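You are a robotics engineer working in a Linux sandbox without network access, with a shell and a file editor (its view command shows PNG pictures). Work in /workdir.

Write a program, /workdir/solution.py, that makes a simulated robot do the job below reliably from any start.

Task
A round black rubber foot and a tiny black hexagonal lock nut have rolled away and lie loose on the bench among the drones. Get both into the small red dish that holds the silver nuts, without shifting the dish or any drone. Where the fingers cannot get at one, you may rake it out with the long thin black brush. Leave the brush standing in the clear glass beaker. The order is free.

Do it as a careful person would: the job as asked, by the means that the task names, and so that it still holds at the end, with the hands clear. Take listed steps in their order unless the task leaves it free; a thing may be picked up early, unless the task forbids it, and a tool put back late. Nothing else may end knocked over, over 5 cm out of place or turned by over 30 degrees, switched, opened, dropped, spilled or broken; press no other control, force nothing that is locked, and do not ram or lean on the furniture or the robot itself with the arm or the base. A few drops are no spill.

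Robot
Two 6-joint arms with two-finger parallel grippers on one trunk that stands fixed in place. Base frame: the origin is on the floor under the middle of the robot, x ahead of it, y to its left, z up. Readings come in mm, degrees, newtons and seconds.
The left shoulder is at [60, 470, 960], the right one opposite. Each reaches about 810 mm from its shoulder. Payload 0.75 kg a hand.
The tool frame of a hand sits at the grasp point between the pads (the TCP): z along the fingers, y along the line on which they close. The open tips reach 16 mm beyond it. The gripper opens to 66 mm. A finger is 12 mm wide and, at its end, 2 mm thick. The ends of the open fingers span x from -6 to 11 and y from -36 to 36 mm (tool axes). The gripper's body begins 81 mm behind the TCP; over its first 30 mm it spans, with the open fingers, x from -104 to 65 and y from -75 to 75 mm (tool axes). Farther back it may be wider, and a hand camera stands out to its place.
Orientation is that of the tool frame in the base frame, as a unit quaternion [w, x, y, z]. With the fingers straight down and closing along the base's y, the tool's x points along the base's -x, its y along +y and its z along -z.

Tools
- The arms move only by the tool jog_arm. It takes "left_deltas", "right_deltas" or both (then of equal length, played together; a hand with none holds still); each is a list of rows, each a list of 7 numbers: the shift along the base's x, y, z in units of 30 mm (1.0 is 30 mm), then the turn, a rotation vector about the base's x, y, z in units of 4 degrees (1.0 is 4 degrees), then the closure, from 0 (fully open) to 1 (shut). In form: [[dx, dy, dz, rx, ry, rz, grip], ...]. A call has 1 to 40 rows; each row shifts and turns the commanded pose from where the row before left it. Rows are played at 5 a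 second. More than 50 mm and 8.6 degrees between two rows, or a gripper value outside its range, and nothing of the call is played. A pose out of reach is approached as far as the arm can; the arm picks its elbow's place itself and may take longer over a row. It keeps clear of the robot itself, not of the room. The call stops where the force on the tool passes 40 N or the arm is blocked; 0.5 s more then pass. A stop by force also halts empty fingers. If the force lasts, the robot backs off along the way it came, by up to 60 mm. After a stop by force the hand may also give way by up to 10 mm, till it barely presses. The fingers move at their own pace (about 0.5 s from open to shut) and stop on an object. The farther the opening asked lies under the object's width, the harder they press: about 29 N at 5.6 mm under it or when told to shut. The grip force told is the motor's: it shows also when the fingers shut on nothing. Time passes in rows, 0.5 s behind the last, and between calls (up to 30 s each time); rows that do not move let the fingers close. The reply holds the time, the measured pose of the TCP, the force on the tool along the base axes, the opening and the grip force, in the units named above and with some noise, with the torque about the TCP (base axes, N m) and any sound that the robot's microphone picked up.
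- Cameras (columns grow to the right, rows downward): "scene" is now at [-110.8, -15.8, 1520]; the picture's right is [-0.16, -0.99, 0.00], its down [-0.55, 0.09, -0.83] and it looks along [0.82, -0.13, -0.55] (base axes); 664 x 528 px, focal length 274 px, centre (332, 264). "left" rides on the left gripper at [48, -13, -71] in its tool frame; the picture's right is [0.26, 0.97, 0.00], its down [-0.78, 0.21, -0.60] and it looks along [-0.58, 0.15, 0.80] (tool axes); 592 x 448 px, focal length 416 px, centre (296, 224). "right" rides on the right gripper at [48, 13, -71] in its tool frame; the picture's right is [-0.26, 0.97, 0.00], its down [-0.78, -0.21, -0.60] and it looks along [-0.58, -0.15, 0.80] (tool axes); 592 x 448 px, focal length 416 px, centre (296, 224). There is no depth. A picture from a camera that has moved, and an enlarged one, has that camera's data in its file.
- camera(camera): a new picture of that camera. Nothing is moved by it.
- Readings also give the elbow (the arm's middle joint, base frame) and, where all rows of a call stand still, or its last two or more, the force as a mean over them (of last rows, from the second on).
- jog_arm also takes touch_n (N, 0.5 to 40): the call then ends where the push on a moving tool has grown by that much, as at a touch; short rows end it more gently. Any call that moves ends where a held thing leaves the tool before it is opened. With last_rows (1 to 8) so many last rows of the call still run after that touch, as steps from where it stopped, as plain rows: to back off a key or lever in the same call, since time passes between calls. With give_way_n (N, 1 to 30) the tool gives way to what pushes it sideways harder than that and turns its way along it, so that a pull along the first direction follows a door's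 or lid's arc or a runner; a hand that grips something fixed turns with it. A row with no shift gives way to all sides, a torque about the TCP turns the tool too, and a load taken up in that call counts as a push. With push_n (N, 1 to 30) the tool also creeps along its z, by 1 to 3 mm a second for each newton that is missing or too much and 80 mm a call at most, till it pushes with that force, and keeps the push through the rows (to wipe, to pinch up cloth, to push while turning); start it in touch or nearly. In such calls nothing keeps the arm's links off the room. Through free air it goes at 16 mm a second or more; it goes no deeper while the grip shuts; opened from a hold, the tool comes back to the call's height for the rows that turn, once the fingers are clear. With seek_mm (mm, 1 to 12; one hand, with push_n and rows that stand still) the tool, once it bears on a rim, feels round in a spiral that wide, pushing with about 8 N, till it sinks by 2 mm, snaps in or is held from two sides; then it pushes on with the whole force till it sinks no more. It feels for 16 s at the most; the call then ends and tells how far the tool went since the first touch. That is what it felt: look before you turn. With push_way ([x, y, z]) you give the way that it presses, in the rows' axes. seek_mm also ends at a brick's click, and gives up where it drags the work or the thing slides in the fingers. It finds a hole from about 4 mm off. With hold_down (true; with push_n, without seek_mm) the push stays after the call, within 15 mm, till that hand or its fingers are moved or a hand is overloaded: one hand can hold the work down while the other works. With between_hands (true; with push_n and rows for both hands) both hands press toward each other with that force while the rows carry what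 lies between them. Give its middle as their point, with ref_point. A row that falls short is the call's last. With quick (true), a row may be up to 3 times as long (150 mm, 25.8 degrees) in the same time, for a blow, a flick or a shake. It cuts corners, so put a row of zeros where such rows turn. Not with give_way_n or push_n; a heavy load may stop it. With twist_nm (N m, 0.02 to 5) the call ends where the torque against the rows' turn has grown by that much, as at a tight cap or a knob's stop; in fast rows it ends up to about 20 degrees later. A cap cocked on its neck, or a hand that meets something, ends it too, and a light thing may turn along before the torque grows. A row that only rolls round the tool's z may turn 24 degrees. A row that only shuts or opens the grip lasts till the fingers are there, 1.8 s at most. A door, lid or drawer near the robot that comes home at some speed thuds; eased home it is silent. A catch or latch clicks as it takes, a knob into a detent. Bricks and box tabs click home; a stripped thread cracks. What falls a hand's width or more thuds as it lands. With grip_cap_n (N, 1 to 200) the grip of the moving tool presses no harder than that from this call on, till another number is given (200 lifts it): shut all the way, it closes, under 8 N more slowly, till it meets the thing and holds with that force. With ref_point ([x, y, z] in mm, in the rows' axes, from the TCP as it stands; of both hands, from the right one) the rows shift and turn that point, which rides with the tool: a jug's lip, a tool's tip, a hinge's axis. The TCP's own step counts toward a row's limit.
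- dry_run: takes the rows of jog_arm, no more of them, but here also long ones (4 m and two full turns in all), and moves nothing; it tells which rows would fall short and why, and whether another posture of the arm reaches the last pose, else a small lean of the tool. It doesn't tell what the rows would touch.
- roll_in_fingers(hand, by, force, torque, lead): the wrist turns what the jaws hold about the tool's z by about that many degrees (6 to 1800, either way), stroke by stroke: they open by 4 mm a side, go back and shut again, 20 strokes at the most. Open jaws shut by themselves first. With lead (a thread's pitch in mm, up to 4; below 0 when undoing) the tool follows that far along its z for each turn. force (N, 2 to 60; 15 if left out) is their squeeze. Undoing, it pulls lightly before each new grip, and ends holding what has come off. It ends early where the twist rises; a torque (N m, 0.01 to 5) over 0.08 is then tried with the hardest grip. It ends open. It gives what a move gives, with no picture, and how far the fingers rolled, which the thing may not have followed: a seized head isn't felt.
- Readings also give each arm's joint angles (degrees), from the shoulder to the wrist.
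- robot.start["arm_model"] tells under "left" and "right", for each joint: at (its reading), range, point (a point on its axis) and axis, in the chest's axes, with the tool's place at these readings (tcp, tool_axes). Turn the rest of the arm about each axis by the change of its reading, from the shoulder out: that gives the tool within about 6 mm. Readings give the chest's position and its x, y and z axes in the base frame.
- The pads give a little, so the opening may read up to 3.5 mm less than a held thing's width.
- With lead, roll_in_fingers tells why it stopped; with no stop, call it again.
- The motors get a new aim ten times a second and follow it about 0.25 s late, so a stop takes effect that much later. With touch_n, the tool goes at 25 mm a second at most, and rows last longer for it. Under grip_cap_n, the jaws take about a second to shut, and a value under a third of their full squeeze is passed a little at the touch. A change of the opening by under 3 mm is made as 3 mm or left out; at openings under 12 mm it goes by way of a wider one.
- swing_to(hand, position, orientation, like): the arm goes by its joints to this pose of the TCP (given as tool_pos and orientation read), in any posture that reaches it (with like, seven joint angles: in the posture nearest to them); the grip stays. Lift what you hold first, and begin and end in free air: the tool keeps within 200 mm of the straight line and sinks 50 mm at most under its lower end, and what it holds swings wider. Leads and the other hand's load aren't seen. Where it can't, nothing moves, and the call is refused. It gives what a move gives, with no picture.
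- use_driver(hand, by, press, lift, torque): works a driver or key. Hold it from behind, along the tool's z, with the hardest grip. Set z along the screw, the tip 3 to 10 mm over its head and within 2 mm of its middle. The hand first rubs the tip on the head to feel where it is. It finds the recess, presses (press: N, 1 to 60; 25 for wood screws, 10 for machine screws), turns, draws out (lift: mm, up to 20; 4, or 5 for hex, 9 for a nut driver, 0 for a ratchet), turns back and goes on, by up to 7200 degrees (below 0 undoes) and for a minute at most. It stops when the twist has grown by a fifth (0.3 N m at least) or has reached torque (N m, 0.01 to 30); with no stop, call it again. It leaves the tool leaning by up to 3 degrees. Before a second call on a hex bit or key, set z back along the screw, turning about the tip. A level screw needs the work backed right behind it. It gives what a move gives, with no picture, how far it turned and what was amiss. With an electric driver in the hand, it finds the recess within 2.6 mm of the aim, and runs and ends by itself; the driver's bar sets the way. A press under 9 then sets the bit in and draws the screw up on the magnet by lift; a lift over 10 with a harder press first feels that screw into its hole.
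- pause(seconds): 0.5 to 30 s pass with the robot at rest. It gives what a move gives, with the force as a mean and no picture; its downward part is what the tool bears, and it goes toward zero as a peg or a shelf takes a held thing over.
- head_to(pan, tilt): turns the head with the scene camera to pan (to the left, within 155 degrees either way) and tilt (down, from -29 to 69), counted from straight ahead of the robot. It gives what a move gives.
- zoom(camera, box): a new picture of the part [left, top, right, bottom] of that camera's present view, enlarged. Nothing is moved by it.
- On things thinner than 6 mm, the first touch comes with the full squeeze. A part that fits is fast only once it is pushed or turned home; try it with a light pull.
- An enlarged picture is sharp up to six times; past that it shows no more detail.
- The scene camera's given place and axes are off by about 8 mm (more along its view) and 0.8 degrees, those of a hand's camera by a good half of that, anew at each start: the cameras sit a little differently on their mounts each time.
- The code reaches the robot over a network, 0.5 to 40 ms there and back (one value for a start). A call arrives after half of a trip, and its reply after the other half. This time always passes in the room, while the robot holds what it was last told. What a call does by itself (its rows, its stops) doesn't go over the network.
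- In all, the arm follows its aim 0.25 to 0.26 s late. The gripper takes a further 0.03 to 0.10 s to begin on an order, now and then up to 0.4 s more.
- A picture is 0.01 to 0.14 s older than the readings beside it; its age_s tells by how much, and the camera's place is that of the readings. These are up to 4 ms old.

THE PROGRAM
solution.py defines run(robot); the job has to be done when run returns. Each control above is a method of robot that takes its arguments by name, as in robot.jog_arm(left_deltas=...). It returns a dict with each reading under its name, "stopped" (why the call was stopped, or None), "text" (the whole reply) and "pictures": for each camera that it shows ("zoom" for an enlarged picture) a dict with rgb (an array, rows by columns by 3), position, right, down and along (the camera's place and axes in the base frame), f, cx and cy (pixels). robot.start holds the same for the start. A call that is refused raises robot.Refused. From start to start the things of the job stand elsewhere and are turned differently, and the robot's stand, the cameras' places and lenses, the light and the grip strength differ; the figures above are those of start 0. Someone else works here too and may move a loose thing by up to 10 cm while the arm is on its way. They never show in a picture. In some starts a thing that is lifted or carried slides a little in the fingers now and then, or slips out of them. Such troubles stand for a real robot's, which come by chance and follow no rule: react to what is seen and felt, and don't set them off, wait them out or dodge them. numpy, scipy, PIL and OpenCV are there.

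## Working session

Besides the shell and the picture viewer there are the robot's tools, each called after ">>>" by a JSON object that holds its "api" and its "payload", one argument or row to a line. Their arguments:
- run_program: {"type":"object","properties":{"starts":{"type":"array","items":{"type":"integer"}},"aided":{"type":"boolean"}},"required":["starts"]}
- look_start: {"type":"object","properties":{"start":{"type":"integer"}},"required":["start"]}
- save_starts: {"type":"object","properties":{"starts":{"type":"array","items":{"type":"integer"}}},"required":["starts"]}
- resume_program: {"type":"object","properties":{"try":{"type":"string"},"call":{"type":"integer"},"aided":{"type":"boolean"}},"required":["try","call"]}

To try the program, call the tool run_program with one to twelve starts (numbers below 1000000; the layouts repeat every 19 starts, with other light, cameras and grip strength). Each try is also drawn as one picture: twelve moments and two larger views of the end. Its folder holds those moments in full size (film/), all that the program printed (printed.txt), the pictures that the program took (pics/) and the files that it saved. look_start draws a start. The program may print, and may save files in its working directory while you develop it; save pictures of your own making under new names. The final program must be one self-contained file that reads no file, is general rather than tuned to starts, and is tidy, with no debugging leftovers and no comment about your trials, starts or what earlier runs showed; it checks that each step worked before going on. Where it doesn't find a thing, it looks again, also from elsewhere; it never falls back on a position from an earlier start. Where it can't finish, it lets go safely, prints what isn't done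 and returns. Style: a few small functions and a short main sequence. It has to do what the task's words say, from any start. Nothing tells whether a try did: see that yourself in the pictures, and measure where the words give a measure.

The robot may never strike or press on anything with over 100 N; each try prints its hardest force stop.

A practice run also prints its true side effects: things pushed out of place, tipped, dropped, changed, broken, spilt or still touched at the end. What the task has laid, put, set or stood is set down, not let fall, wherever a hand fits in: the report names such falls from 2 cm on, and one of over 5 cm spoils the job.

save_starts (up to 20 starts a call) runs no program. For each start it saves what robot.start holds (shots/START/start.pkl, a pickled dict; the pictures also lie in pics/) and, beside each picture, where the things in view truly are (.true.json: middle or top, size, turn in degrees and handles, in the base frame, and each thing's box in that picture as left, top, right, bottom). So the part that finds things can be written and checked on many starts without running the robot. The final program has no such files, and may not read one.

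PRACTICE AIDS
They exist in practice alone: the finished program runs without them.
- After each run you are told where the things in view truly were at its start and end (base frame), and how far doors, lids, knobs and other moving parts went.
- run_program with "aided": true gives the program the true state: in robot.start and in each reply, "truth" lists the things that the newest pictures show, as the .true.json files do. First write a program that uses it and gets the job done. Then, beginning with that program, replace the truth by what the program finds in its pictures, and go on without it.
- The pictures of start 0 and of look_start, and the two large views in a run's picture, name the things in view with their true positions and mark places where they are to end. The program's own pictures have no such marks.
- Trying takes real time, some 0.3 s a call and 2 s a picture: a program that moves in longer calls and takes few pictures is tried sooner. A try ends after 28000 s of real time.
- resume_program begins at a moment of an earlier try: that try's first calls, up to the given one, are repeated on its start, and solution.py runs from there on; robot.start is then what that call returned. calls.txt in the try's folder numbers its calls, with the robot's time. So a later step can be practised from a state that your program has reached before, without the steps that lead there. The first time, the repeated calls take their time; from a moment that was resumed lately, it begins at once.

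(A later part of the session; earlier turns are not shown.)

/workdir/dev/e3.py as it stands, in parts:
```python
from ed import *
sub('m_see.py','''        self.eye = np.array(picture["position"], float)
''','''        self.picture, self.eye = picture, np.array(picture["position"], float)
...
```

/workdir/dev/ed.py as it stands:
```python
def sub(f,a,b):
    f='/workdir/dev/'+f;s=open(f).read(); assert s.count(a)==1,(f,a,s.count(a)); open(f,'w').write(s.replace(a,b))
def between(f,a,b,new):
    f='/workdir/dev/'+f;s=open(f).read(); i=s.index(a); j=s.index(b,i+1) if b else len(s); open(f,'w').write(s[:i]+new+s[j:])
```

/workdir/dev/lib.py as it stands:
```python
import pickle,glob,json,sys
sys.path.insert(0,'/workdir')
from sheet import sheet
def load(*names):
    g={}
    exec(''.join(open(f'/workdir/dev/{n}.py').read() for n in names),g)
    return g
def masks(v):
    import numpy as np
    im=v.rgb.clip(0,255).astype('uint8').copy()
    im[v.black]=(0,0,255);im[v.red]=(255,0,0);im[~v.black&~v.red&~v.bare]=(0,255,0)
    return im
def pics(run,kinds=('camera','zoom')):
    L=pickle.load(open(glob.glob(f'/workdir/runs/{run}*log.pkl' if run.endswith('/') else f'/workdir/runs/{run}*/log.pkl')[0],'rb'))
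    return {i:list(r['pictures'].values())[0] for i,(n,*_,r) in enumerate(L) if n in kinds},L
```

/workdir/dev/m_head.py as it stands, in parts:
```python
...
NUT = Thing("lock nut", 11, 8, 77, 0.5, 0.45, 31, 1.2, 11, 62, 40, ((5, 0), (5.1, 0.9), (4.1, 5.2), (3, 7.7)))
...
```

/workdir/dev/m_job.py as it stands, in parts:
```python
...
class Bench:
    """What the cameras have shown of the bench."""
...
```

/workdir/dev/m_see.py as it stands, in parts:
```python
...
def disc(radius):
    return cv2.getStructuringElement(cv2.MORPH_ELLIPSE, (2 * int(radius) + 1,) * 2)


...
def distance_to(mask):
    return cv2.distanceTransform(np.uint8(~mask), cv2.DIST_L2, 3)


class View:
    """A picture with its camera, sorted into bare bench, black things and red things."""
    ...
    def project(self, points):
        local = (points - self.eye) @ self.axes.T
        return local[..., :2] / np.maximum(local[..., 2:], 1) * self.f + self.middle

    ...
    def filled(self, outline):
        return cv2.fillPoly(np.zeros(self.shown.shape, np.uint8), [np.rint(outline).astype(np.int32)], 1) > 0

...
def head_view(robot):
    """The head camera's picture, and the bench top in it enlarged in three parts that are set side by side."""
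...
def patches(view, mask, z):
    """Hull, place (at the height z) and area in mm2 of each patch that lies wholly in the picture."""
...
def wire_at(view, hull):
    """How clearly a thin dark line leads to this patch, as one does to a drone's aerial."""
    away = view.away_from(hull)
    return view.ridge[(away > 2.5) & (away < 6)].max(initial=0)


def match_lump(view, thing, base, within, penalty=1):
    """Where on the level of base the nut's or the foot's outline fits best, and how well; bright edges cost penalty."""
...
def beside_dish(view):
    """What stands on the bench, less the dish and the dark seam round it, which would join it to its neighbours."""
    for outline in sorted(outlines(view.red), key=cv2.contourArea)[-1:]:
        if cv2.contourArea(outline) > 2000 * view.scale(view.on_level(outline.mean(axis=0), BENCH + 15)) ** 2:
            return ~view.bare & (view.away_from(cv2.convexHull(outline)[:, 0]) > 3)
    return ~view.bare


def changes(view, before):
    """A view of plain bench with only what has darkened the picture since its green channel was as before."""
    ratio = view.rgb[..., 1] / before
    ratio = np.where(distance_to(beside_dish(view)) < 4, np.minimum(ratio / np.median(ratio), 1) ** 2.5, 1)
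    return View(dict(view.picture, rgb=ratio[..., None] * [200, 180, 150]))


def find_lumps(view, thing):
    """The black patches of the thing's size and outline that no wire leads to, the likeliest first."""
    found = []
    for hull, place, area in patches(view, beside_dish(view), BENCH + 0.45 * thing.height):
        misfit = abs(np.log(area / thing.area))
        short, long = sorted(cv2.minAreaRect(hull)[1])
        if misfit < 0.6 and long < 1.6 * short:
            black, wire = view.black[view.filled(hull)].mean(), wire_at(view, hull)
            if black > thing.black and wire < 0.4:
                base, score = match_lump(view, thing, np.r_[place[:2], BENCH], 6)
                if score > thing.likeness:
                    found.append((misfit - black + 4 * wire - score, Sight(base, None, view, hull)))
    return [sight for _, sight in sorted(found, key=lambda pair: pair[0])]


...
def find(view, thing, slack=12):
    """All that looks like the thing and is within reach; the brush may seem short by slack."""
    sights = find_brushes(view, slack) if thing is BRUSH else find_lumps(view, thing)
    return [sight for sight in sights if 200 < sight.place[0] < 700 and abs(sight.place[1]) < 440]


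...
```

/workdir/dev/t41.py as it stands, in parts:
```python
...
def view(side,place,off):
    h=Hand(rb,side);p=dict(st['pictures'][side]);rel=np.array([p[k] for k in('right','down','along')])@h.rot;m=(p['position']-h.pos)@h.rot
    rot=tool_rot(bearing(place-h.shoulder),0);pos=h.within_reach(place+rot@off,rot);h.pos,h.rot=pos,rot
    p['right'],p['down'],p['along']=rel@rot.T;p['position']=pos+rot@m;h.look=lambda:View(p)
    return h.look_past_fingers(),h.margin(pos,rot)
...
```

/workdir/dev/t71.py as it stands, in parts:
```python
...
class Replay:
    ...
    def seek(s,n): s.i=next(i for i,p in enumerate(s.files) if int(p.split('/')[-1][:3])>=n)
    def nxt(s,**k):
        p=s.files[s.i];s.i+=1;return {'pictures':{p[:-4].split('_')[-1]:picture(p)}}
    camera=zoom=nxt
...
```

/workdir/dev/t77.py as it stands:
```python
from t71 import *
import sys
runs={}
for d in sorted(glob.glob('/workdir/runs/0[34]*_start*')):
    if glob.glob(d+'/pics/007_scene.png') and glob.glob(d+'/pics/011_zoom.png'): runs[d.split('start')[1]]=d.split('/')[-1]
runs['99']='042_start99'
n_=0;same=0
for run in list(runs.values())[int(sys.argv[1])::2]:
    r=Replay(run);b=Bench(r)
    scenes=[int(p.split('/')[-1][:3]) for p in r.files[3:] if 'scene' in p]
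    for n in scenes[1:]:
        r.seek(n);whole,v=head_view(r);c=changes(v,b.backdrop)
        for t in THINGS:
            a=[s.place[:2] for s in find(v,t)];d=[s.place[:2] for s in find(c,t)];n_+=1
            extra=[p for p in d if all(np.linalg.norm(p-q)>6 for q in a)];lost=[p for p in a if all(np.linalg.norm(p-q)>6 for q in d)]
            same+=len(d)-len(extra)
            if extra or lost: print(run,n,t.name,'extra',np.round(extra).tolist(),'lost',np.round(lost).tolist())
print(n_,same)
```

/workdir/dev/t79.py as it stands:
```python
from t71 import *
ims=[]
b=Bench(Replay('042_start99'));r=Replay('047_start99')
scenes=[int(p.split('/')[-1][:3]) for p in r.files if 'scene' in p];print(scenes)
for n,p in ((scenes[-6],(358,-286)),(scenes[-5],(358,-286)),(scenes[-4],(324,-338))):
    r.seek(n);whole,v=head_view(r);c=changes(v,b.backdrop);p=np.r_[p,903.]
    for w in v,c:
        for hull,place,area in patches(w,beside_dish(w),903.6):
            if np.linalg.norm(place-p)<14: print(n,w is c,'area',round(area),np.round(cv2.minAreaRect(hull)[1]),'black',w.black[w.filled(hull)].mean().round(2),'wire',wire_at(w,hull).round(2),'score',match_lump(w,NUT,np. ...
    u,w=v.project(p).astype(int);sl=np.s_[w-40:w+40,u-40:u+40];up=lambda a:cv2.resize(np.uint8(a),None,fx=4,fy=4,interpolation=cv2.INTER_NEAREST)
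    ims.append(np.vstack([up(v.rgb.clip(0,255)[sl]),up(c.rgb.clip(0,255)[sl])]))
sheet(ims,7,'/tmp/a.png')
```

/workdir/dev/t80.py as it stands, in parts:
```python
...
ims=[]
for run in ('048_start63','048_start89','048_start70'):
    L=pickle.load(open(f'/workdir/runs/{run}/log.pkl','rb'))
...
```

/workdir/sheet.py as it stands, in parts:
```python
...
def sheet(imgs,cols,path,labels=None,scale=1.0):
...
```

View /tmp/a.png

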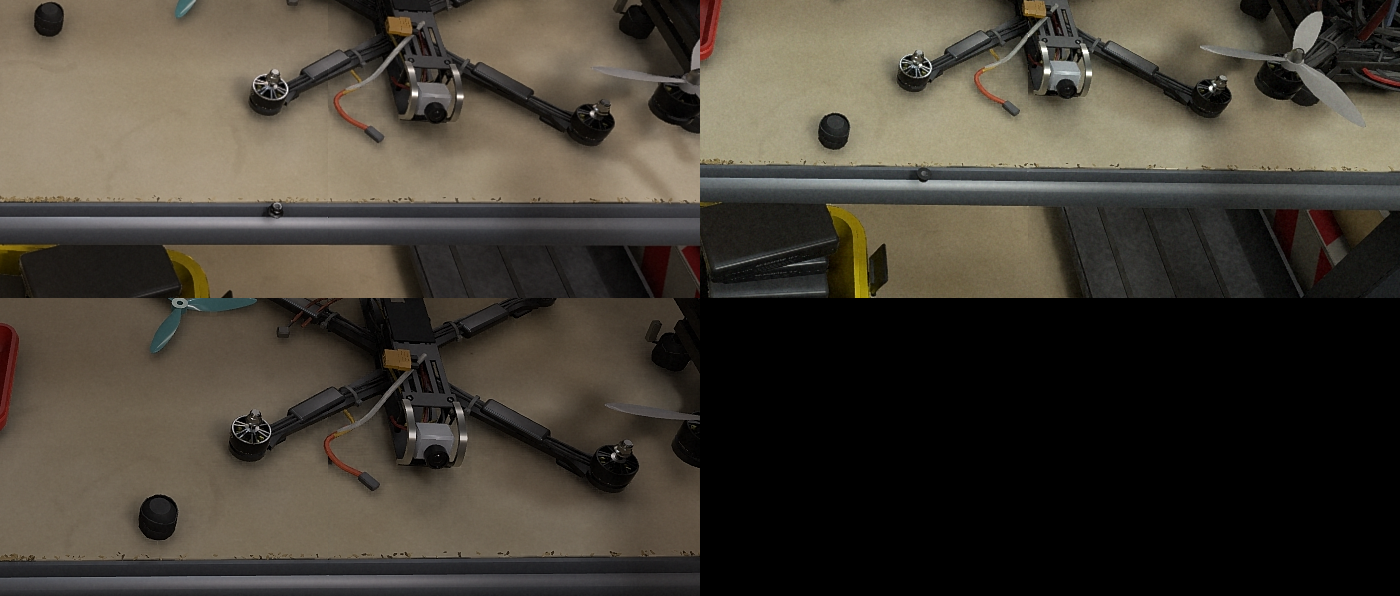

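```bash
cd /workdir/dev; cat > t81.py <<'E'
from t71 import *
ims=[]
for run,p in (('048_start63',(284,-204)),('048_start89',(292,-173))):
    r=Replay(run);b=Bench(r);scenes=[int(p.split('/')[-1][:3]) for p in r.files if 'scene' in p]
    r.seek(scenes[-2]);whole,v=head_view(r);c=changes(v,b.backdrop);p=np.r_[p,903.]
    for hull,place,area in patches(c,beside_dish(c),903.6):
        if np.linalg.norm(place-p)<25: print(run,place,'area',round(area),np.round(cv2.minAreaRect(hull)[1]),'black',c.black[c.filled(hull)].mean().round(2),'wire',wire_at(c,hull).round(2),'score',match_lump(c,NUT,np.r_[place[:2],900],6)[1].round(2))
    u,w=v.project(p).astype(int);sl=np.s_[w-30:w+30,u-30:u+30];up=lambda a:cv2.resize(np.uint8(a),None,fx=4,fy=4,interpolation=cv2.INTER_NEAREST)
    ims.append(np.vstack([up(v.rgb.clip(0,255)[sl]),up(c.rgb.clip(0,255)[sl])]))
L=pickle.load(open(f'/workdir/runs/048_start63/log.pkl','rb'));ims.append(L[297][2]['pictures']['zoom']['rgb'])
cv2.imwrite('/tmp/a.png',np.hstack([i[:448] for i in ims])[:,:,::-1])
E
python t81.py
```

```text
048_start63 [ 282.5 -198.8  903.6] area 43 [ 9. 12.] black 0.83 wire 0.51 score 0.66
048_start89 [ 278.4 -176.2  903.6] area 53 [15.  8.] black 0.7 wire 0.52 score 0.55
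```

View /tmp/a.png

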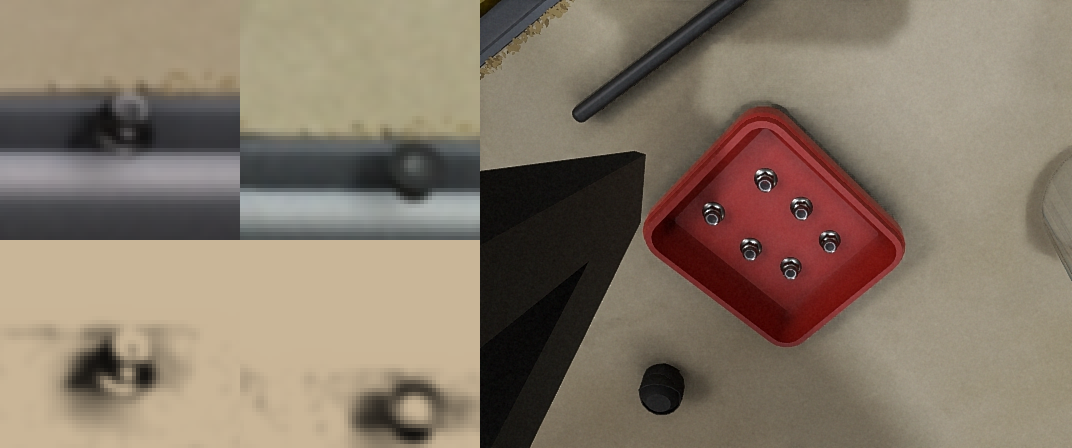

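```bash
cd /workdir/dev; python - <<'E'
from ed import *
between('m_see.py','def changes','def find_lumps','''def changes(view, before):
    """A view of plain bench on which all shows dark that has come since the green channel was as before."""
    change = np.log(view.rgb[..., 1] / before)
    change = cv2.morphologyEx(abs(change - np.median(change)), cv2.MORPH_CLOSE, disc(3))
    change *= distance_to(beside_dish(view)) < 4
    return View(dict(view.picture, rgb=np.exp(-2.5 * change[..., None]) * [200, 180, 150]))


''')
E
python t81.py; python t79.py | grep True; export OMP_NUM_THREADS=1; sed -i 's/0\[34\]\*_start/0[34][0-6]_start/' t77.py; (timeout 540 python t77.py 0 > /tmp/o0 & timeout 540 python t77.py 1 > /tmp/o1; wait); cat /tmp/o0 /tmp/o1 | grep -c "extra \[\] "; cat /tmp/o0 /tmp/o1 | grep "extra \[\] " | grep -v brush | cut -c1-100 | head -24;  cat /tmp/o0 /tmp/o1 | grep -v "extra \[\] " | cut -c1-100 | head -30
```

```text
048_start63 [ 282.3 -201.3  903.6] area 77 [11. 19.] black 0.81 wire 0.09 score 0.64
048_start89 [ 280.3 -178.2  903.6] area 98 [16. 13.] black 0.78 wire 0.05 score 0.66
68 True area 71 [13. 13.] black 0.96 wire 0.03 score 0.94
81 True area 74 [12. 15.] black 0.95 wire 0.05 score 0.94
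122 True area 85 [13. 17.] black 0.97 wire 0.03 score 0.96
44
036_start80 58 lock nut extra [] lost [[700.0, 272.0]]
036_start80 110 lock nut extra [] lost [[700.0, 271.0]]
046_start120 71 lock nut extra [] lost [[425.0, -369.0]]
046_start120 86 lock nut extra [] lost [[425.0, -370.0]]
046_start120 138 lock nut extra [] lost [[424.0, -370.0]]
046_start120 192 lock nut extra [] lost [[425.0, -370.0]]
030_start12 166 brush extra [[563.0, 157.0]] lost []
034_start40 158 brush extra [[585.0, 273.0]] lost [[498.0, 278.0]]
032_start46 190 brush extra [[615.0, 134.0]] lost [[535.0, 135.0]]
033_start50 189 brush extra [[574.0, 155.0]] lost [[497.0, 173.0]]
033_start52 187 brush extra [[572.0, 322.0]] lost []
034_start60 167 brush extra [[568.0, 427.0]] lost []
042_start70 23 lock nut extra [[548.0, -305.0]] lost []
042_start70 80 lock nut extra [[547.0, -305.0]] lost []
042_start70 129 lock nut extra [[547.0, -305.0]] lost []
042_start70 184 lock nut extra [[547.0, -305.0]] lost []
042_start70 184 brush extra [[641.0, 434.0]] lost []
035_start74 169 brush extra [[541.0, 354.0]] lost []
035_start78 163 brush extra [[575.0, 292.0]] lost []
040_start90 167 brush extra [[550.0, 301.0]] lost []
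041_start98 119 lock nut extra [[625.0, -375.0]] lost []
041_start98 171 lock nut extra [[693.0, -268.0]] lost []
041_start98 171 brush extra [[568.0, 437.0]] lost []
045_start108 59 lock nut extra [[569.0, -240.0]] lost []
045_start108 114 lock nut extra [[568.0, -240.0]] lost []
046_start114 125 lock nut extra [[591.0, -437.0]] lost []
046_start114 225 lock nut extra [[591.0, -437.0]] lost []
046_start120 192 brush extra [[668.0, 199.0]] lost []
498 182
030_start17 47 lock nut extra [[390.0, -175.0]] lost []
031_start33 168 brush extra [[546.0, 321.0]] lost []
040_start35 158 brush extra [[459.0, 142.0]] lost [[537.0, 119.0]]
034_start61 172 brush extra [[694.0, 266.0]] lost []
042_start63 171 brush extra [[663.0, 230.0]] lost []
035_start71 185 brush extra [[543.0, 291.0]] lost []
042_start99 59 lock nut extra [[295.0, -289.0]] lost []
```

```bash
cd /workdir/dev; cat > t82.py <<'E'
from t71 import *
def variant(view,before,ab,rad,k):
    c=np.log(view.rgb[...,1]/before);c=np.median(c)-c;c=abs(c) if ab else np.maximum(c,0)
    if rad: c=cv2.morphologyEx(c,cv2.MORPH_CLOSE,disc(rad))
    c*=distance_to(beside_dish(view))<4
    return View(dict(view.picture,rgb=np.exp(-k*c[...,None])*[200,180,150]))
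cases=[('048_start63',-2),('048_start89',-2),('042_start99',1),('042_start70',1),('041_start98',2),('041_start98',3),('045_start108',1),('046_start114',2)]
ims=[]
for run,j in cases:
    r=Replay(run);b=Bench(r);scenes=[int(p.split('/')[-1][:3]) for p in r.files[3:] if 'scene' in p]
    r.seek(scenes[j]);whole,v=head_view(r)
    print(run,j,*[(V,[s.place[:2].round().tolist() for s in find(variant(v,b.backdrop,*V),NUT)]) for V in((0,3,2.5),(0,2,2.5),(0,3,2),(1,0,2.5),(1,2,2))])
    if run in('042_start70','045_start108'): ims.append(changes(v,b.backdrop).rgb.clip(0,255).astype('uint8')[:,900:])
sheet(ims,1,'/tmp/a.png',scale=0.8)
E
python t82.py | sed 's/\.0//g'
```

```text
048_start63 -2 ((0, 3, 2.5), []) ((0, 2, 2.5), []) ((0, 3, 2), []) ((1, 0, 2.5), []) ((1, 2, 2), [])
048_start89 -2 ((0, 3, 2.5), [[282, -181]]) ((0, 2, 2.5), [[282, -181]]) ((0, 3, 2), []) ((1, 0, 2.5), []) ((1, 2, 2), [])
042_start99 1 ((0, 3, 2.5), [[295, -289]]) ((0, 2, 2.5), [[295, -289]]) ((0, 3, 2), [[295, -289]]) ((1, 0, 2.5), [[295, -289]]) ((1, 2, 2), [[295, -289]])
042_start70 1 ((0, 3, 2.5), [[325, -156]]) ((0, 2, 2.5), [[325, -156]]) ((0, 3, 2), [[325, -156]]) ((1, 0, 2.5), [[325, -156]]) ((1, 2, 2), [[325, -156]])
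041_start98 2 ((0, 3, 2.5), []) ((0, 2, 2.5), []) ((0, 3, 2), []) ((1, 0, 2.5), []) ((1, 2, 2), [])
041_start98 3 ((0, 3, 2.5), [[692, -267]]) ((0, 2, 2.5), []) ((0, 3, 2), []) ((1, 0, 2.5), []) ((1, 2, 2), [])
045_start108 1 ((0, 3, 2.5), []) ((0, 2, 2.5), []) ((0, 3, 2), []) ((1, 0, 2.5), []) ((1, 2, 2), [])
046_start114 2 ((0, 3, 2.5), [[501, -406]]) ((0, 2, 2.5), [[500, -405]]) ((0, 3, 2), [[501, -406]]) ((1, 0, 2.5), []) ((1, 2, 2), [])
```

View /tmp/a.png

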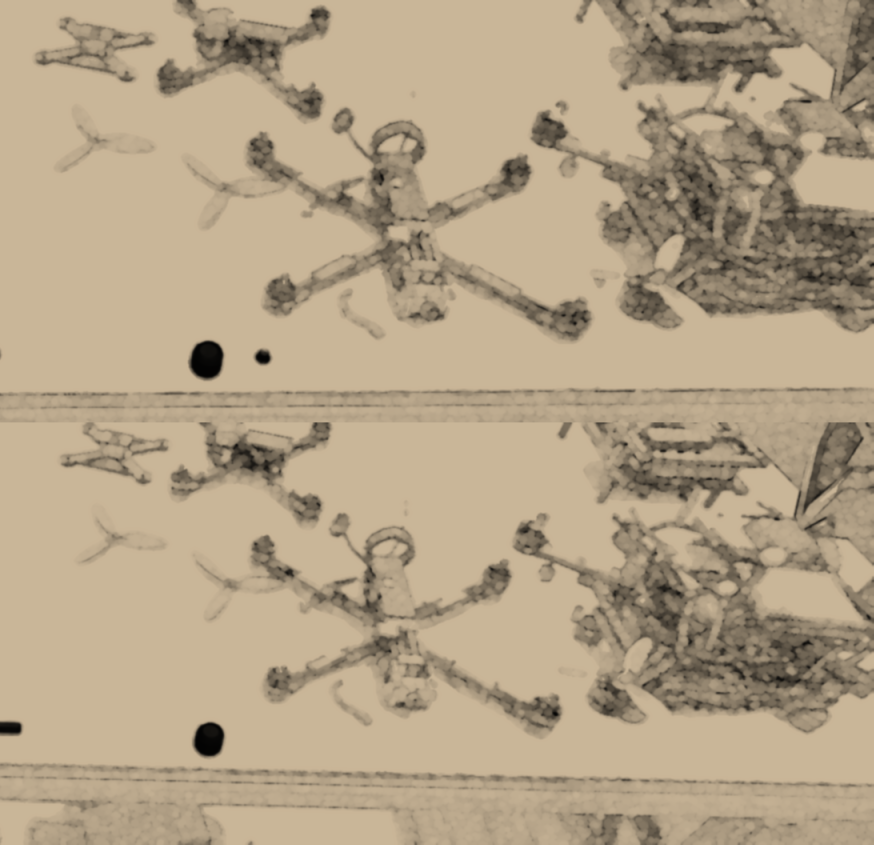

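```bash
cd /workdir; wc -l dev/m_*.py; for f in head see arm job; do diff dev/bak44/m_$f.py dev/m_$f.py; done
```

```text
  220 dev/m_arm.py
  122 dev/m_head.py
  377 dev/m_job.py
  319 dev/m_see.py
   39 dev/m_view.py
 1077 total
35a36
> TIGHT = 20                                                  # the crowding at which 4 mm of room are left
24c24
<         self.eye = np.array(picture["position"], float)
---
>         self.picture, self.eye = picture, np.array(picture["position"], float)
39c39
<         self.red = r > 1.55 * g + 0.04
---
>         self.red = r > 1.4 * g + 0.04
159c159,167
< def find_lumps(view, thing, among):
---
> def changes(view, before):
>     """A view of plain bench on which all shows dark that has come since the green channel was as before."""
>     change = np.log(view.rgb[..., 1] / before)
>     change = cv2.morphologyEx(abs(change - np.median(change)), cv2.MORPH_CLOSE, disc(3))
>     change *= distance_to(beside_dish(view)) < 4
>     return View(dict(view.picture, rgb=np.exp(-2.5 * change[..., None]) * [200, 180, 150]))
> 
> 
> def find_lumps(view, thing):
162c170
<     for hull, place, area in patches(view, beside_dish(view) & among, BENCH + 0.45 * thing.height):
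---
>     for hull, place, area in patches(view, beside_dish(view), BENCH + 0.45 * thing.height):
193c201
< def find_brushes(view, slack, among):
---
> def find_brushes(view, slack):
195c203
<     for outline in outlines(view.black & among):
---
>     for outline in outlines(view.black):
204,206c212,214
< def find(view, thing, slack=12, among=True):
<     """All that looks like the thing among these pixels and within reach; the brush may seem short by slack."""
<     sights = find_brushes(view, slack, among) if thing is BRUSH else find_lumps(view, thing, among)
---
> def find(view, thing, slack=12):
>     """All that looks like the thing and is within reach; the brush may seem short by slack."""
>     sights = find_brushes(view, slack) if thing is BRUSH else find_lumps(view, thing)
10c10
<         self.robot, self.misses, self.tried, self.free = robot, [], [], True
---
>         self.robot, self.misses, self.tried, self.backdrop = robot, [], [], None
14,17c14,17
<         others = ~self.view.bare
<         for sight in sum(self.sights.values(), []):
<             others &= self.view.away_from(sight.outline) > 3
<         self.free = distance_to(others) > 1.5               # the pixels that the other things leave free
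---
>         self.backdrop = self.view.rgb[..., 1].copy()        # the first picture without the things of the job
>         for sights in filter(None, self.sights.values()):
>             hole = np.uint8(self.view.away_from(sights[0].outline) < 5)
>             self.backdrop = cv2.inpaint(self.backdrop, hole, 3, cv2.INPAINT_NS)
20c20
<         """Look anew with the head camera; both hands are parked. A thing may have come to lie against another."""
---
>         """Look anew with the head camera; both hands are parked. A thing may have come to lie on something dark."""
25,26c25,27
<             if not self.shows(thing):
<                 self.sights[thing] += filter(self.untried, find(self.view, thing, among=self.free))
---
>             if self.backdrop is not None and not self.shows(thing):
>                 for sight in filter(self.untried, find(changes(self.view, self.backdrop), thing)):
>                     self.sights[thing].append(sight._replace(view=self.view))
136,137c137,138
<     """The roomier of the two turns of the hand that bring the pads from the nut's corners to its flats."""
<     obstacles, plans = bench.obstacles(sight.view, sight.place, sight.outline), []
---
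>     """The roomier turn of the hand that brings the pads from the nut's corners to its flats; None if both are tight."""
>     obstacles, best, least = bench.obstacles(sight.view, sight.place, sight.outline), None, TIGHT
140,142c141,143
<         if hand.margin(pos, twisted) > 2:
<             plans.append((crowding(obstacles, pos, twisted, 24), twisted))
<     return cheapest(plans, "the hand cannot turn to the lock nut's flats")[0]
---
>         if hand.margin(pos, twisted) > 2 and (cost := crowding(obstacles, pos, twisted, 24)) < least:
>             best, least = twisted, cost
>     return best
265c266,267
<     if thing is NUT and hand.opening > ACROSS_FLATS:        # held by two corners, it would snap round and fall
---
>     by_corners = thing is NUT and hand.opening > ACROSS_FLATS       # held so, it may snap round and fall
>     if by_corners and (twisted := plan_twist(hand, bench, sight, rot)) is not None:
267,268c269
<         rot = plan_twist(hand, bench, sight, rot)
<         found = centre(hand, thing, found, rot)
---
>         found, rot = centre(hand, thing, found, twisted), twisted
```

```bash
cd /workdir; cat dev/m_head.py dev/m_see.py
```

```text
"""Put the rubber foot and the lock nut into the red dish and stand the brush in the beaker.

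The head camera finds the things, a hand's camera steers the last of the way, and the fingers feel for the bench.
After every go the head camera checks what is done. Lengths are in mm and angles in degrees.
"""
from collections import namedtuple
from itertools import product

import cv2
import numpy as np
from scipy.optimize import least_squares
from scipy.spatial import ConvexHull, KDTree
from scipy.spatial.transform import Rotation

# area: of the outline; likeness and black: the least match of that outline and the least black share within it;
# opening and hover: of the fingers round the thing and over the bench; squeeze (N), lift and roll: how it may be
# carried; rings: radius and height of level cuts
Thing = namedtuple("Thing", "name width height area likeness black opening hover squeeze lift roll rings")
Dish = namedtuple("Dish", "middle rot seen misfit")         # seen: the length of outline that fits
Sight = namedtuple("Sight", "place heading view outline")
Load = namedtuple("Load", "thing pos rot base")             # the pose of the pick; the thing's base in the tool frame

NUT = Thing("lock nut", 11, 8, 77, 0.5, 0.45, 31, 1.2, 11, 62, 40, ((5, 0), (5.1, 0.9), (4.1, 5.2), (3, 7.7)))
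FOOT = Thing("rubber foot", 25, 23, 570, 0.78, 0.84, 45, 7, 200, 55, 0, ((9, 0), (11.6, 4), (11.8, 17.3), (5.8, 21.8)))
BRUSH = Thing("brush", 9, 12, None, None, None, 44, 1.2, 200, 205, None, None)
SPARE = NUT._replace(name="silver nut")
THINGS = NUT, FOOT, BRUSH
BENCH, RIM = 900.0, 995.0                                   # heights of the bench top and of the beaker's rim
BEAKER_RADIUS = 35
ACROSS_FLATS = 9.35                                         # the most that the fingers read on two flats of the nut
DISH_CORE = np.array([36.3, 31.7, 0])                       # from the dish's middle to that of a rounded corner
NECK, HANDLE = 21, 130                                      # from the brush's head to the grip and to its end
LOOKOUTS = ((330, 60), (330, 180), (330, 300), (440, 300),  # where the left hand looks in a search
            (440, 180), (440, 60), (570, 130), (570, 300))
TRIES, ROUNDS = 3, 2
TIGHT = 20                                                  # the crowding at which 4 mm of room are left

UP = np.array([0.0, 0.0, 1.0])
BACK = np.array([0.3, 0.0, -1.0])                           # way out from a thing that keeps it in sight, tool frame
FULL_OPEN = 66.0
TOUCH = 8                                                   # newtons; friction alone resists a sinking tool with less
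JOINT_LOW = np.array([-170, -95, 40, -170, 12, -168])
JOINT_HIGH = np.array([170, 66, 165, 170, 122, 168])
FRICTION = np.array([0.13, 1.0, 0.42, 0.1, 0.25, 0.15])     # how far a moving joint trails
SAG = np.array([0, -1.15, -0.25, 0, -0.05, 0])              # how far the weight pulls it off
FINGER_SIDES = (([7, 4.9, 16], [14, 8.9, -6], [0.4, 0.4, 0.6]),     # a fingertip's outline: from, to, outward
                ([7, 0, 16], [-1.8, 0, 16], [0, -0.8, 0.3]),
                ([-1.8, 0, 16], [-8.4, 1.8, -6], [0, -0.9, 0]))


class Trouble(Exception):
    """A step did not work; the caller looks again and retries."""


class Missing(Trouble):
    """The thing is not to be had where it was seen."""


# ---------------------------------------------------------------- shapes


def turn(axes, degrees):
    return Rotation.from_euler(axes, degrees, degrees=True).as_matrix()


def bearing(vector):
    return np.degrees(np.arctan2(vector[1], vector[0]))


def tool_rot(heading, tilt):
    """Fingers down, then tilted toward heading; the camera rides on the side behind them."""
    return turn("ZY", [heading, 180 - tilt])


def heading_of(rot):
    return bearing(rot[:, 2] - rot[:, 0])


def tilt_of(rot):
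    return np.degrees(np.arctan2(np.hypot(*rot[:2, 2]), -rot[2, 2]))


def circle(radius, count=36):
    angles = np.linspace(0, 2 * np.pi, count, endpoint=False)
    return radius * np.c_[np.cos(angles), np.sin(angles), np.zeros(count)]


def grid(middle, half_x, half_y, z, step=1.0):
    x, y = np.meshgrid(np.arange(-half_x, half_x + step, step), np.arange(-half_y, half_y + step, step))
    return np.dstack([x + middle[0], y + middle[1], np.full(x.shape, z)])


def dish_ring(radius, z):
    """The corners of a level line round the dish, in its own frame."""
    ring = circle(1, 24) @ turn("z", 7.5)
    return ring * radius + np.sign(ring) * DISH_CORE + z * UP


def dish_wall():
    """Points in the dish's wall, in its own frame."""
    plan = grid([0, 0], 52, 48, 0, 2).reshape(-1, 3)
    out = np.linalg.norm(np.maximum(abs(plan) - DISH_CORE, 0), axis=1)
    return np.vstack([plan[(out > 9) & (out < 15.5)] + up * UP for up in (2, 8, 15, 22)])


def finger_edges(opening):
    """Points just inside and just outside the outline of both fingertips, in the tool frame."""
    edge = np.array([np.vstack([np.linspace(start, end, 14) + way * np.array(out) for start, end, out in FINGER_SIDES])
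                     for way in (-1, 1)])
    return np.hstack([(edge + [0, opening / 2, 0]) * [1, side, 1] for side in (-1, 1)])


def finger_points(opening):
    """Points on the fingers, in the tool frame."""
    return np.array([(2.5 + x * (4.5 + 0.35 * up), side * (opening / 2 + 2 + 0.2 * up), 16 - up)
                     for up, x, side in product((0, 4, 8, 14, 20, 30, 45, 65), (-1, 0, 1), (-1, 1))])


def hand_points(opening):
    """Points on the fingers and under the gripper's body and camera, in the tool frame."""
    body, camera = grid([-20, 0], 85, 76.5, -81, 17), grid([65, 0], 0, 76.5, -111, 17)
    return np.vstack([finger_points(opening), body.reshape(-1, 3), camera.reshape(-1, 3)])


# ---------------------------------------------------------------- seeing


def disc(radius):
    return cv2.getStructuringElement(cv2.MORPH_ELLIPSE, (2 * int(radius) + 1,) * 2)


def outlines(mask):
    """The outline of each patch of a mask, also of those that lie in another's hole."""
    found, tree = cv2.findContours(np.uint8(mask), cv2.RETR_CCOMP, cv2.CHAIN_APPROX_NONE)
    return [points[:, 0] for i, points in enumerate(found) if tree[0, i, 3] < 0 and len(points) > 12]


def distance_to(mask):
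    return cv2.distanceTransform(np.uint8(~mask), cv2.DIST_L2, 3)


class View:
    """A picture with its camera, sorted into bare bench, black things and red things."""

    def __init__(self, picture):
        self.picture, self.eye = picture, np.array(picture["position"], float)
        self.axes = np.array([picture["right"], picture["down"], picture["along"]])
        self.f, self.middle = picture["f"], np.array([picture["cx"], picture["cy"]]) - 0.5
        self.rgb = cv2.GaussianBlur(picture["rgb"].astype(np.float32), (0, 0), 0.9) + 2
        self.size = np.array(self.rgb.shape[1::-1])
        self.shown = np.ones(self.rgb.shape[:2], bool)
        r, g, b = self.rgb.transpose(2, 0, 1)
        beige = (g > 70) & (g > 0.8 * r) & (b > 0.55 * r) & (b < 0.98 * r)
        r, g, b = (self.rgb / (np.median(self.rgb[beige], axis=0) if beige.any() else 150)).transpose(2, 0, 1)
        coarse = cv2.resize(g, None, fx=0.125, fy=0.125, interpolation=cv2.INTER_AREA)
        light = cv2.blur(cv2.morphologyEx(coarse, cv2.MORPH_CLOSE, disc(14)), (5, 5))
        shade = g / np.maximum(cv2.resize(light, tuple(self.size)), 0.55)
        tone = shade * (1 - 1.6 * np.clip(b / r - 1.05, 0, 0.22))
        coloured = (r > 1.25 * g + 0.03) | (g > 1.25 * r + 0.03)
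        self.ridge = cv2.morphologyEx(shade, cv2.MORPH_BLACKHAT, disc(3))       # thin dark lines
        self.red = r > 1.4 * g + 0.04
        self.black = (tone < 0.36) & ~coloured
        self.bare = (tone >= 0.36) & ~coloured & ((b < 1.25 * r + 0.02) | (self.rgb[..., 0] > 235))

    def keep(self, shown):
        """Leave out all but this part of the picture."""
        self.shown, self.black, self.red = shown, self.black & shown, self.red & shown
        return self

    def project(self, points):
        local = (points - self.eye) @ self.axes.T
        return local[..., :2] / np.maximum(local[..., 2:], 1) * self.f + self.middle

    def hull(self, points):
        """The outline in the picture of a body with these points."""
        return cv2.convexHull(self.project(points).astype(np.float32))[:, 0]

    def filled(self, outline):
        return cv2.fillPoly(np.zeros(self.shown.shape, np.uint8), [np.rint(outline).astype(np.int32)], 1) > 0

    def away_from(self, outline):
        """For each pixel, the millimetres by which it lies outside the outline of a thing on the bench."""
        return distance_to(self.filled(outline)) / self.scale(self.on_level(outline.mean(axis=0), BENCH + 10))

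    def rays(self, pixels):
        rays = (pixels - self.middle) / self.f @ self.axes[:2] + self.axes[2]
        return rays / np.linalg.norm(rays, axis=-1, keepdims=True)

    def on_level(self, pixels, z):
        """Where the rays through these pixels meet the height z."""
        rays = self.rays(pixels)
        return self.eye + rays * (z - self.eye[2]) / np.minimum(rays[..., 2:], -0.01)

    def slid(self, point, z):
        """The point, moved along its ray to the height z."""
        return self.on_level(self.project(point), z)

    def scale(self, point):
        """Pixels to the millimetre around a point."""
        offset = point - self.eye
        return self.f * np.sqrt(np.linalg.norm(offset) / (offset @ self.axes[2]) ** 3)

    def sample(self, image, points):
        """What an image of this view holds where these points appear; zero outside it."""
        u, v = np.moveaxis(np.rint(self.project(points)).astype(int), -1, 0)
        inside = (u >= 0) & (v >= 0) & (u < self.size[0]) & (v < self.size[1])
        return image[v * inside, u * inside] * inside


def head_view(robot):
    """The head camera's picture, and the bench top in it enlarged in three parts that are set side by side."""
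    whole = View(robot.camera(camera="scene")["pictures"]["scene"])
    top, (width, height) = whole.project(np.array([730, 0, RIM]))[1], whole.size * 5 / 16
    parts = [robot.zoom(camera="scene", box=[left, top, left + width, top + height])["pictures"]["zoom"]
             for left in whole.size[0] / 2 + width * np.array([-1.5, -0.5, 0.5])]
    view = View(dict(parts[0], rgb=np.hstack([part["rgb"] for part in parts])))
    labels = cv2.connectedComponents(np.uint8(view.bare), connectivity=4)[1]
    bench = labels == np.bincount(labels[labels > 0], minlength=2)[1:].argmax() + 1
    return whole, view.keep(np.maximum.accumulate(bench[::-1])[::-1])


def close_up(robot, camera, view, point, half):
    """An enlargement of the camera's view that reaches half millimetres to either side of the point."""
    size = view.size * min(2 * half * view.scale(point) / view.size[0], 1)
    corner = np.clip(view.project(point) - size / 2, 0, view.size - size)
    near = View(robot.zoom(camera=camera, box=np.r_[corner, corner + size].round(2).tolist())["pictures"]["zoom"])
    near.eye = view.eye
    return near


def patches(view, mask, z):
    """Hull, place (at the height z) and area in mm2 of each patch that lies wholly in the picture."""
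    for outline in outlines(mask):
        hull = cv2.convexHull(outline)[:, 0]
        moments = cv2.moments(hull)
        if moments["m00"] > 20 and (hull > 0).all() and (hull < view.size - 1).all():
            place = view.on_level(np.array([moments["m10"], moments["m01"]]) / moments["m00"], z)
            yield hull, place, moments["m00"] / view.scale(place) ** 2


def edge_scores(view, pairs, places, penalty=1):
    """For each place of a grid, the share of the pairs of points that straddle a dark thing's edge when set there."""
    inner, outer = view.sample(np.log(view.rgb.max(axis=2)), places[:, :, None, None] + pairs).transpose(2, 0, 1, 3)
    return cv2.GaussianBlur(np.clip(2 * (outer - inner), -penalty, 1).mean(axis=2), (0, 0), 1.0)


def lump_hull(view, thing, base):
    return view.hull(np.vstack([circle(radius) + base + z * UP for radius, z in thing.rings]))


def wire_at(view, hull):
    """How clearly a thin dark line leads to this patch, as one does to a drone's aerial."""
    away = view.away_from(hull)
    return view.ridge[(away > 2.5) & (away < 6)].max(initial=0)


def match_lump(view, thing, base, within, penalty=1):
    """Where on the level of base the nut's or the foot's outline fits best, and how well; bright edges cost penalty."""
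    hull = lump_hull(view, thing, base)
    hull = np.vstack([hull, hull[:1]])
    way = np.r_[0, np.cumsum(np.linalg.norm(np.diff(hull, axis=0), axis=1))]
    outline = np.transpose([np.interp(np.arange(60) * way[-1] / 60, way, column) for column in hull.T])
    out = (np.roll(outline, -1, axis=0) - np.roll(outline, 1, axis=0))[:, ::-1] * [1, -1]
    middle = base + thing.height / 2 * UP
    out *= view.scale(middle) * (0.3 + thing.width / 35) / np.linalg.norm(out, axis=1, keepdims=True)
    pairs = view.eye + view.rays(np.array([outline - out, outline + out])) * np.linalg.norm(middle - view.eye) - middle
    places = grid(base, within, within, base[2], 0.5)
    scores = np.max([edge_scores(view, pairs * size + middle - base, places, penalty)
                     for size in (0.92, 1, 1.08)], axis=0)
    return places.reshape(-1, 3)[scores.argmax()], scores.max()


def beside_dish(view):
    """What stands on the bench, less the dish and the dark seam round it, which would join it to its neighbours."""
    for outline in sorted(outlines(view.red), key=cv2.contourArea)[-1:]:
        if cv2.contourArea(outline) > 2000 * view.scale(view.on_level(outline.mean(axis=0), BENCH + 15)) ** 2:
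            return ~view.bare & (view.away_from(cv2.convexHull(outline)[:, 0]) > 3)
    return ~view.bare


def changes(view, before):
    """A view of plain bench on which all shows dark that has come since the green channel was as before."""
    change = np.log(view.rgb[..., 1] / before)
    change = cv2.morphologyEx(abs(change - np.median(change)), cv2.MORPH_CLOSE, disc(3))
    change *= distance_to(beside_dish(view)) < 4
    return View(dict(view.picture, rgb=np.exp(-2.5 * change[..., None]) * [200, 180, 150]))


def find_lumps(view, thing):
    """The black patches of the thing's size and outline that no wire leads to, the likeliest first."""
    found = []
    for hull, place, area in patches(view, beside_dish(view), BENCH + 0.45 * thing.height):
        misfit = abs(np.log(area / thing.area))
        short, long = sorted(cv2.minAreaRect(hull)[1])
        if misfit < 0.6 and long < 1.6 * short:
            black, wire = view.black[view.filled(hull)].mean(), wire_at(view, hull)
            if black > thing.black and wire < 0.4:
                base, score = match_lump(view, thing, np.r_[place[:2], BENCH], 6)
                if score > thing.likeness:
                    found.append((misfit - black + 4 * wire - score, Sight(base, None, view, hull)))
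    return [sight for _, sight in sorted(found, key=lambda pair: pair[0])]


def as_brush(points, slack):
    """If these points of a 0.5 mm grid form a head and a handle: where the two meet, and the handle's heading."""
    handle = points
    for _ in range(3):
        if len(handle) < 1000:
            return None
        middle, axis = handle.mean(axis=0), np.linalg.eigh(np.cov(handle.T))[1][:, 2]
        along = (points - middle) @ axis
        slices = ((along - along.min()) / 2).astype(int)
        widths = np.bincount(slices) / 8
        wide = widths > np.median(widths) + 7
        handle = points[~wide[slices] & (widths[slices] > 0.7 * np.median(widths))]
    if 4 < np.median(widths) < 14.5 and 0.02 < wide.mean() < 0.33:
        start = min(along[wide[slices]], key=abs)
        if abs(along - start).max() > HANDLE - slack:
            return np.r_[(middle + start * axis)[:2], BENCH], bearing(-start * axis)
    return None


def find_brushes(view, slack):
    """The long black patches that have the shape of the lying brush."""
    for outline in outlines(view.black):
        rim = view.on_level(outline, BENCH + 6)[:, :2]
        low, high = rim.min(axis=0), rim.max(axis=0)
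        if 90 < np.linalg.norm(high - low) < 260:
            places = grid((low + high) / 2, *(high - low) / 2, BENCH + 6, 0.5)
            if found := as_brush(places[view.sample(view.filled(outline), places)], slack):
                yield Sight(*found, view, outline)


def find(view, thing, slack=12):
    """All that looks like the thing and is within reach; the brush may seem short by slack."""
    sights = find_brushes(view, slack) if thing is BRUSH else find_lumps(view, thing)
    return [sight for sight in sights if 200 < sight.place[0] < 700 and abs(sight.place[1]) < 440]


def fit_dish(view, middle, yaw):
    """Fit the dish to the red outline. Where something hides a part, the outline runs inside and counts for little."""
    shell, scale = np.vstack([dish_ring(14.7, 8), dish_ring(15.4, 17), dish_ring(13.5, 22.2)]), view.scale(middle)
    solid = cv2.morphologyEx(np.uint8(view.red), cv2.MORPH_OPEN, disc(2 * scale))
    outline = np.vstack([np.zeros((0, 2), int)] + outlines(solid))
    near = np.linalg.norm(view.on_level(outline, middle[2] + 15) - middle, axis=1) < 110
    outline = outline[near & ((outline > 1) & (outline < view.size - 2)).all(axis=1)][::3]

    def pose(change):
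        return middle + change[:3], turn("zxy", change[3:] + [yaw, 0, 0])

    def gaps(change, give_outside, give_inside):
        pos, rot = pose(change)
        sides = ConvexHull(view.project(shell @ rot.T + pos)).equations
        outside = (outline @ sides[:, :2].T + sides[:, 2]).max(axis=1) / scale
        give = np.where(outside > 0, give_outside, give_inside)
        return np.r_[give * np.arctan(outside / give), change / [100, 100, 8, 20, 1, 1]]

    change = np.zeros(6)
    for give in (20, 2), (4, 0.7), (0.5, 0.5):
        fit = least_squares(gaps, change, args=give, max_nfev=30)
        change = fit.x
    return Dish(*pose(change), (abs(fit.fun[:-6]) < 0.5).sum() * 3 / scale, fit.cost)


def find_dish(view):
    """The fitted dish, if the largest red patch has its size."""
    for outline in sorted(outlines(view.red), key=cv2.contourArea)[-1:]:
        (x, y), sides, yaw = cv2.minAreaRect(view.on_level(outline, BENCH + 15)[:, :2].astype(np.float32))
        if 85 < min(sides) and max(sides) < 140:
            fits = [fit_dish(view, np.array([x, y, BENCH]), yaw + extra) for extra in (0, 90)]
            return min(fits, key=lambda dish: dish.misfit)
    return None


def dish_contents(view, dish):
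    """The things that show in the dish, each with its spot in the dish's frame."""
    scale, mouth = view.scale(dish.middle), view.filled(view.hull(dish_ring(10, 22) @ dish.rot.T + dish.middle))
    glow = view.rgb[..., 0] * mouth / np.percentile(view.rgb[mouth, 0], 70)
    dark, dim = mouth & (glow < 0.25), glow < 0.65 * cv2.morphologyEx(glow, cv2.MORPH_CLOSE, disc(7 * scale))
    rest, spots, contents = mouth & (dark | dim | ~view.red), grid([0, 0], 41, 36, 0).reshape(-1, 3), []
    for thing, mask, needed in (FOOT, rest, 0.8), (NUT, dark, 0.14), (SPARE, rest, 0.6):
        body = np.vstack([circle(radius * part, 12) + (z + 2) * UP for radius, z in thing.rings for part in (0.5, 1)])
        points = (spots[:, None] + body) @ dish.rot.T + dish.middle
        while (cover := view.sample(mask & rest, points).mean(axis=1)).max() > needed:
            contents.append((thing, spots[cover.argmax()]))
            rest = rest & (view.away_from(view.hull(points[cover.argmax()])) > thing.width / 10)
    return contents


def clutter(view, place, outline):
    """Points that may belong to something other than the dish or, given its outline, the thing at this place."""
    others, points = view.shown & ~view.bare, []
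    if outline is not None:
        others &= view.away_from(outline) > 3
    if dish := find_dish(view):
        wall = dish_wall() @ dish.rot.T
        others &= view.away_from(view.hull(wall + dish.middle)) > 8
        points += [] if outline is None else [wall + view.slid(dish.middle, BENCH)]
    for up in range(8, 90, 8):
        if up <= 16:                                        # higher than that, a thing needs something under it
            places = grid(place, 180, 180, BENCH, 3).reshape(-1, 3)
        places = places[view.sample(others, places + up * UP)]
        points.append(places + up * UP)
    return np.vstack(points)


def find_beaker(view, middle, half_x, half_y):
    """The middle of the beaker's rim, which shows as a thin dark ring, or None."""
    places, score = grid(middle, half_x, half_y, RIM), 0
    lines = view.sample(np.clip(view.ridge / 0.1, 0, 1), places).astype(np.float32)
    for radius in BEAKER_RADIUS + np.array([-1, 1, 3]):
        off = abs(np.linalg.norm(grid([0, 0], 46, 46, 0), axis=2) - radius)
        on, beside = off < 1, (off > 4) & (off < 8)
        ring = on / on.sum() - 1.5 * beside / beside.sum()
        score = np.maximum(score, cv2.filter2D(lines, -1, ring, borderType=cv2.BORDER_CONSTANT))
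    return places.reshape(-1, 3)[score.argmax()] if score.max() > 0.29 else None


def clear_sight(view, point):
    """The least shift of the point toward the camera, on its level, after which nothing black lies behind it."""
    scale = view.scale(point)
    room = distance_to(cv2.morphologyEx(np.uint8(view.black), cv2.MORPH_OPEN, disc(2 * scale)) > 0) / scale
    shifts = np.arange(0, 101, 10)[:, None] * turn("z", bearing(view.eye - point))[:, 0]
    return shifts[np.minimum(view.sample(room, point + shifts), 25).argmax()]


def brush_end(view, before, expected):
    """The point nearest to the expected one on the ray through the hanging brush's lower end, or None."""
    pixels = np.dstack(np.meshgrid(*map(np.arange, view.size)))
    new = view.black & (view.rgb[..., 1] < 0.6 * before.sample(before.rgb[..., 1], view.on_level(pixels, RIM)))
    rays = view.rays(pixels[cv2.morphologyEx(np.uint8(new), cv2.MORPH_OPEN, disc(2 * view.scale(expected))) > 0])
    points = view.eye + rays * (rays @ (expected - view.eye))[:, None]
    points = points[np.linalg.norm(points - expected, axis=1) < 50]
    return points[np.argsort(points[:, 2])[:40]].mean(axis=0) if len(points) > 100 else None


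def brush_stands(view, beaker):
    """Whether a black rod runs from the beaker's floor to its rim; the scale on the glass may hide a part of it."""
    floor = np.vstack([circle(radius) for radius in range(4, 29, 4)]) + [*beaker[:2], BENCH + 6]
    rods = np.linspace(floor[:, None], beaker + circle(BEAKER_RADIUS - 4, 72), 20)
    return view.sample(view.black, rods).mean(axis=0).max() > 0.55
```

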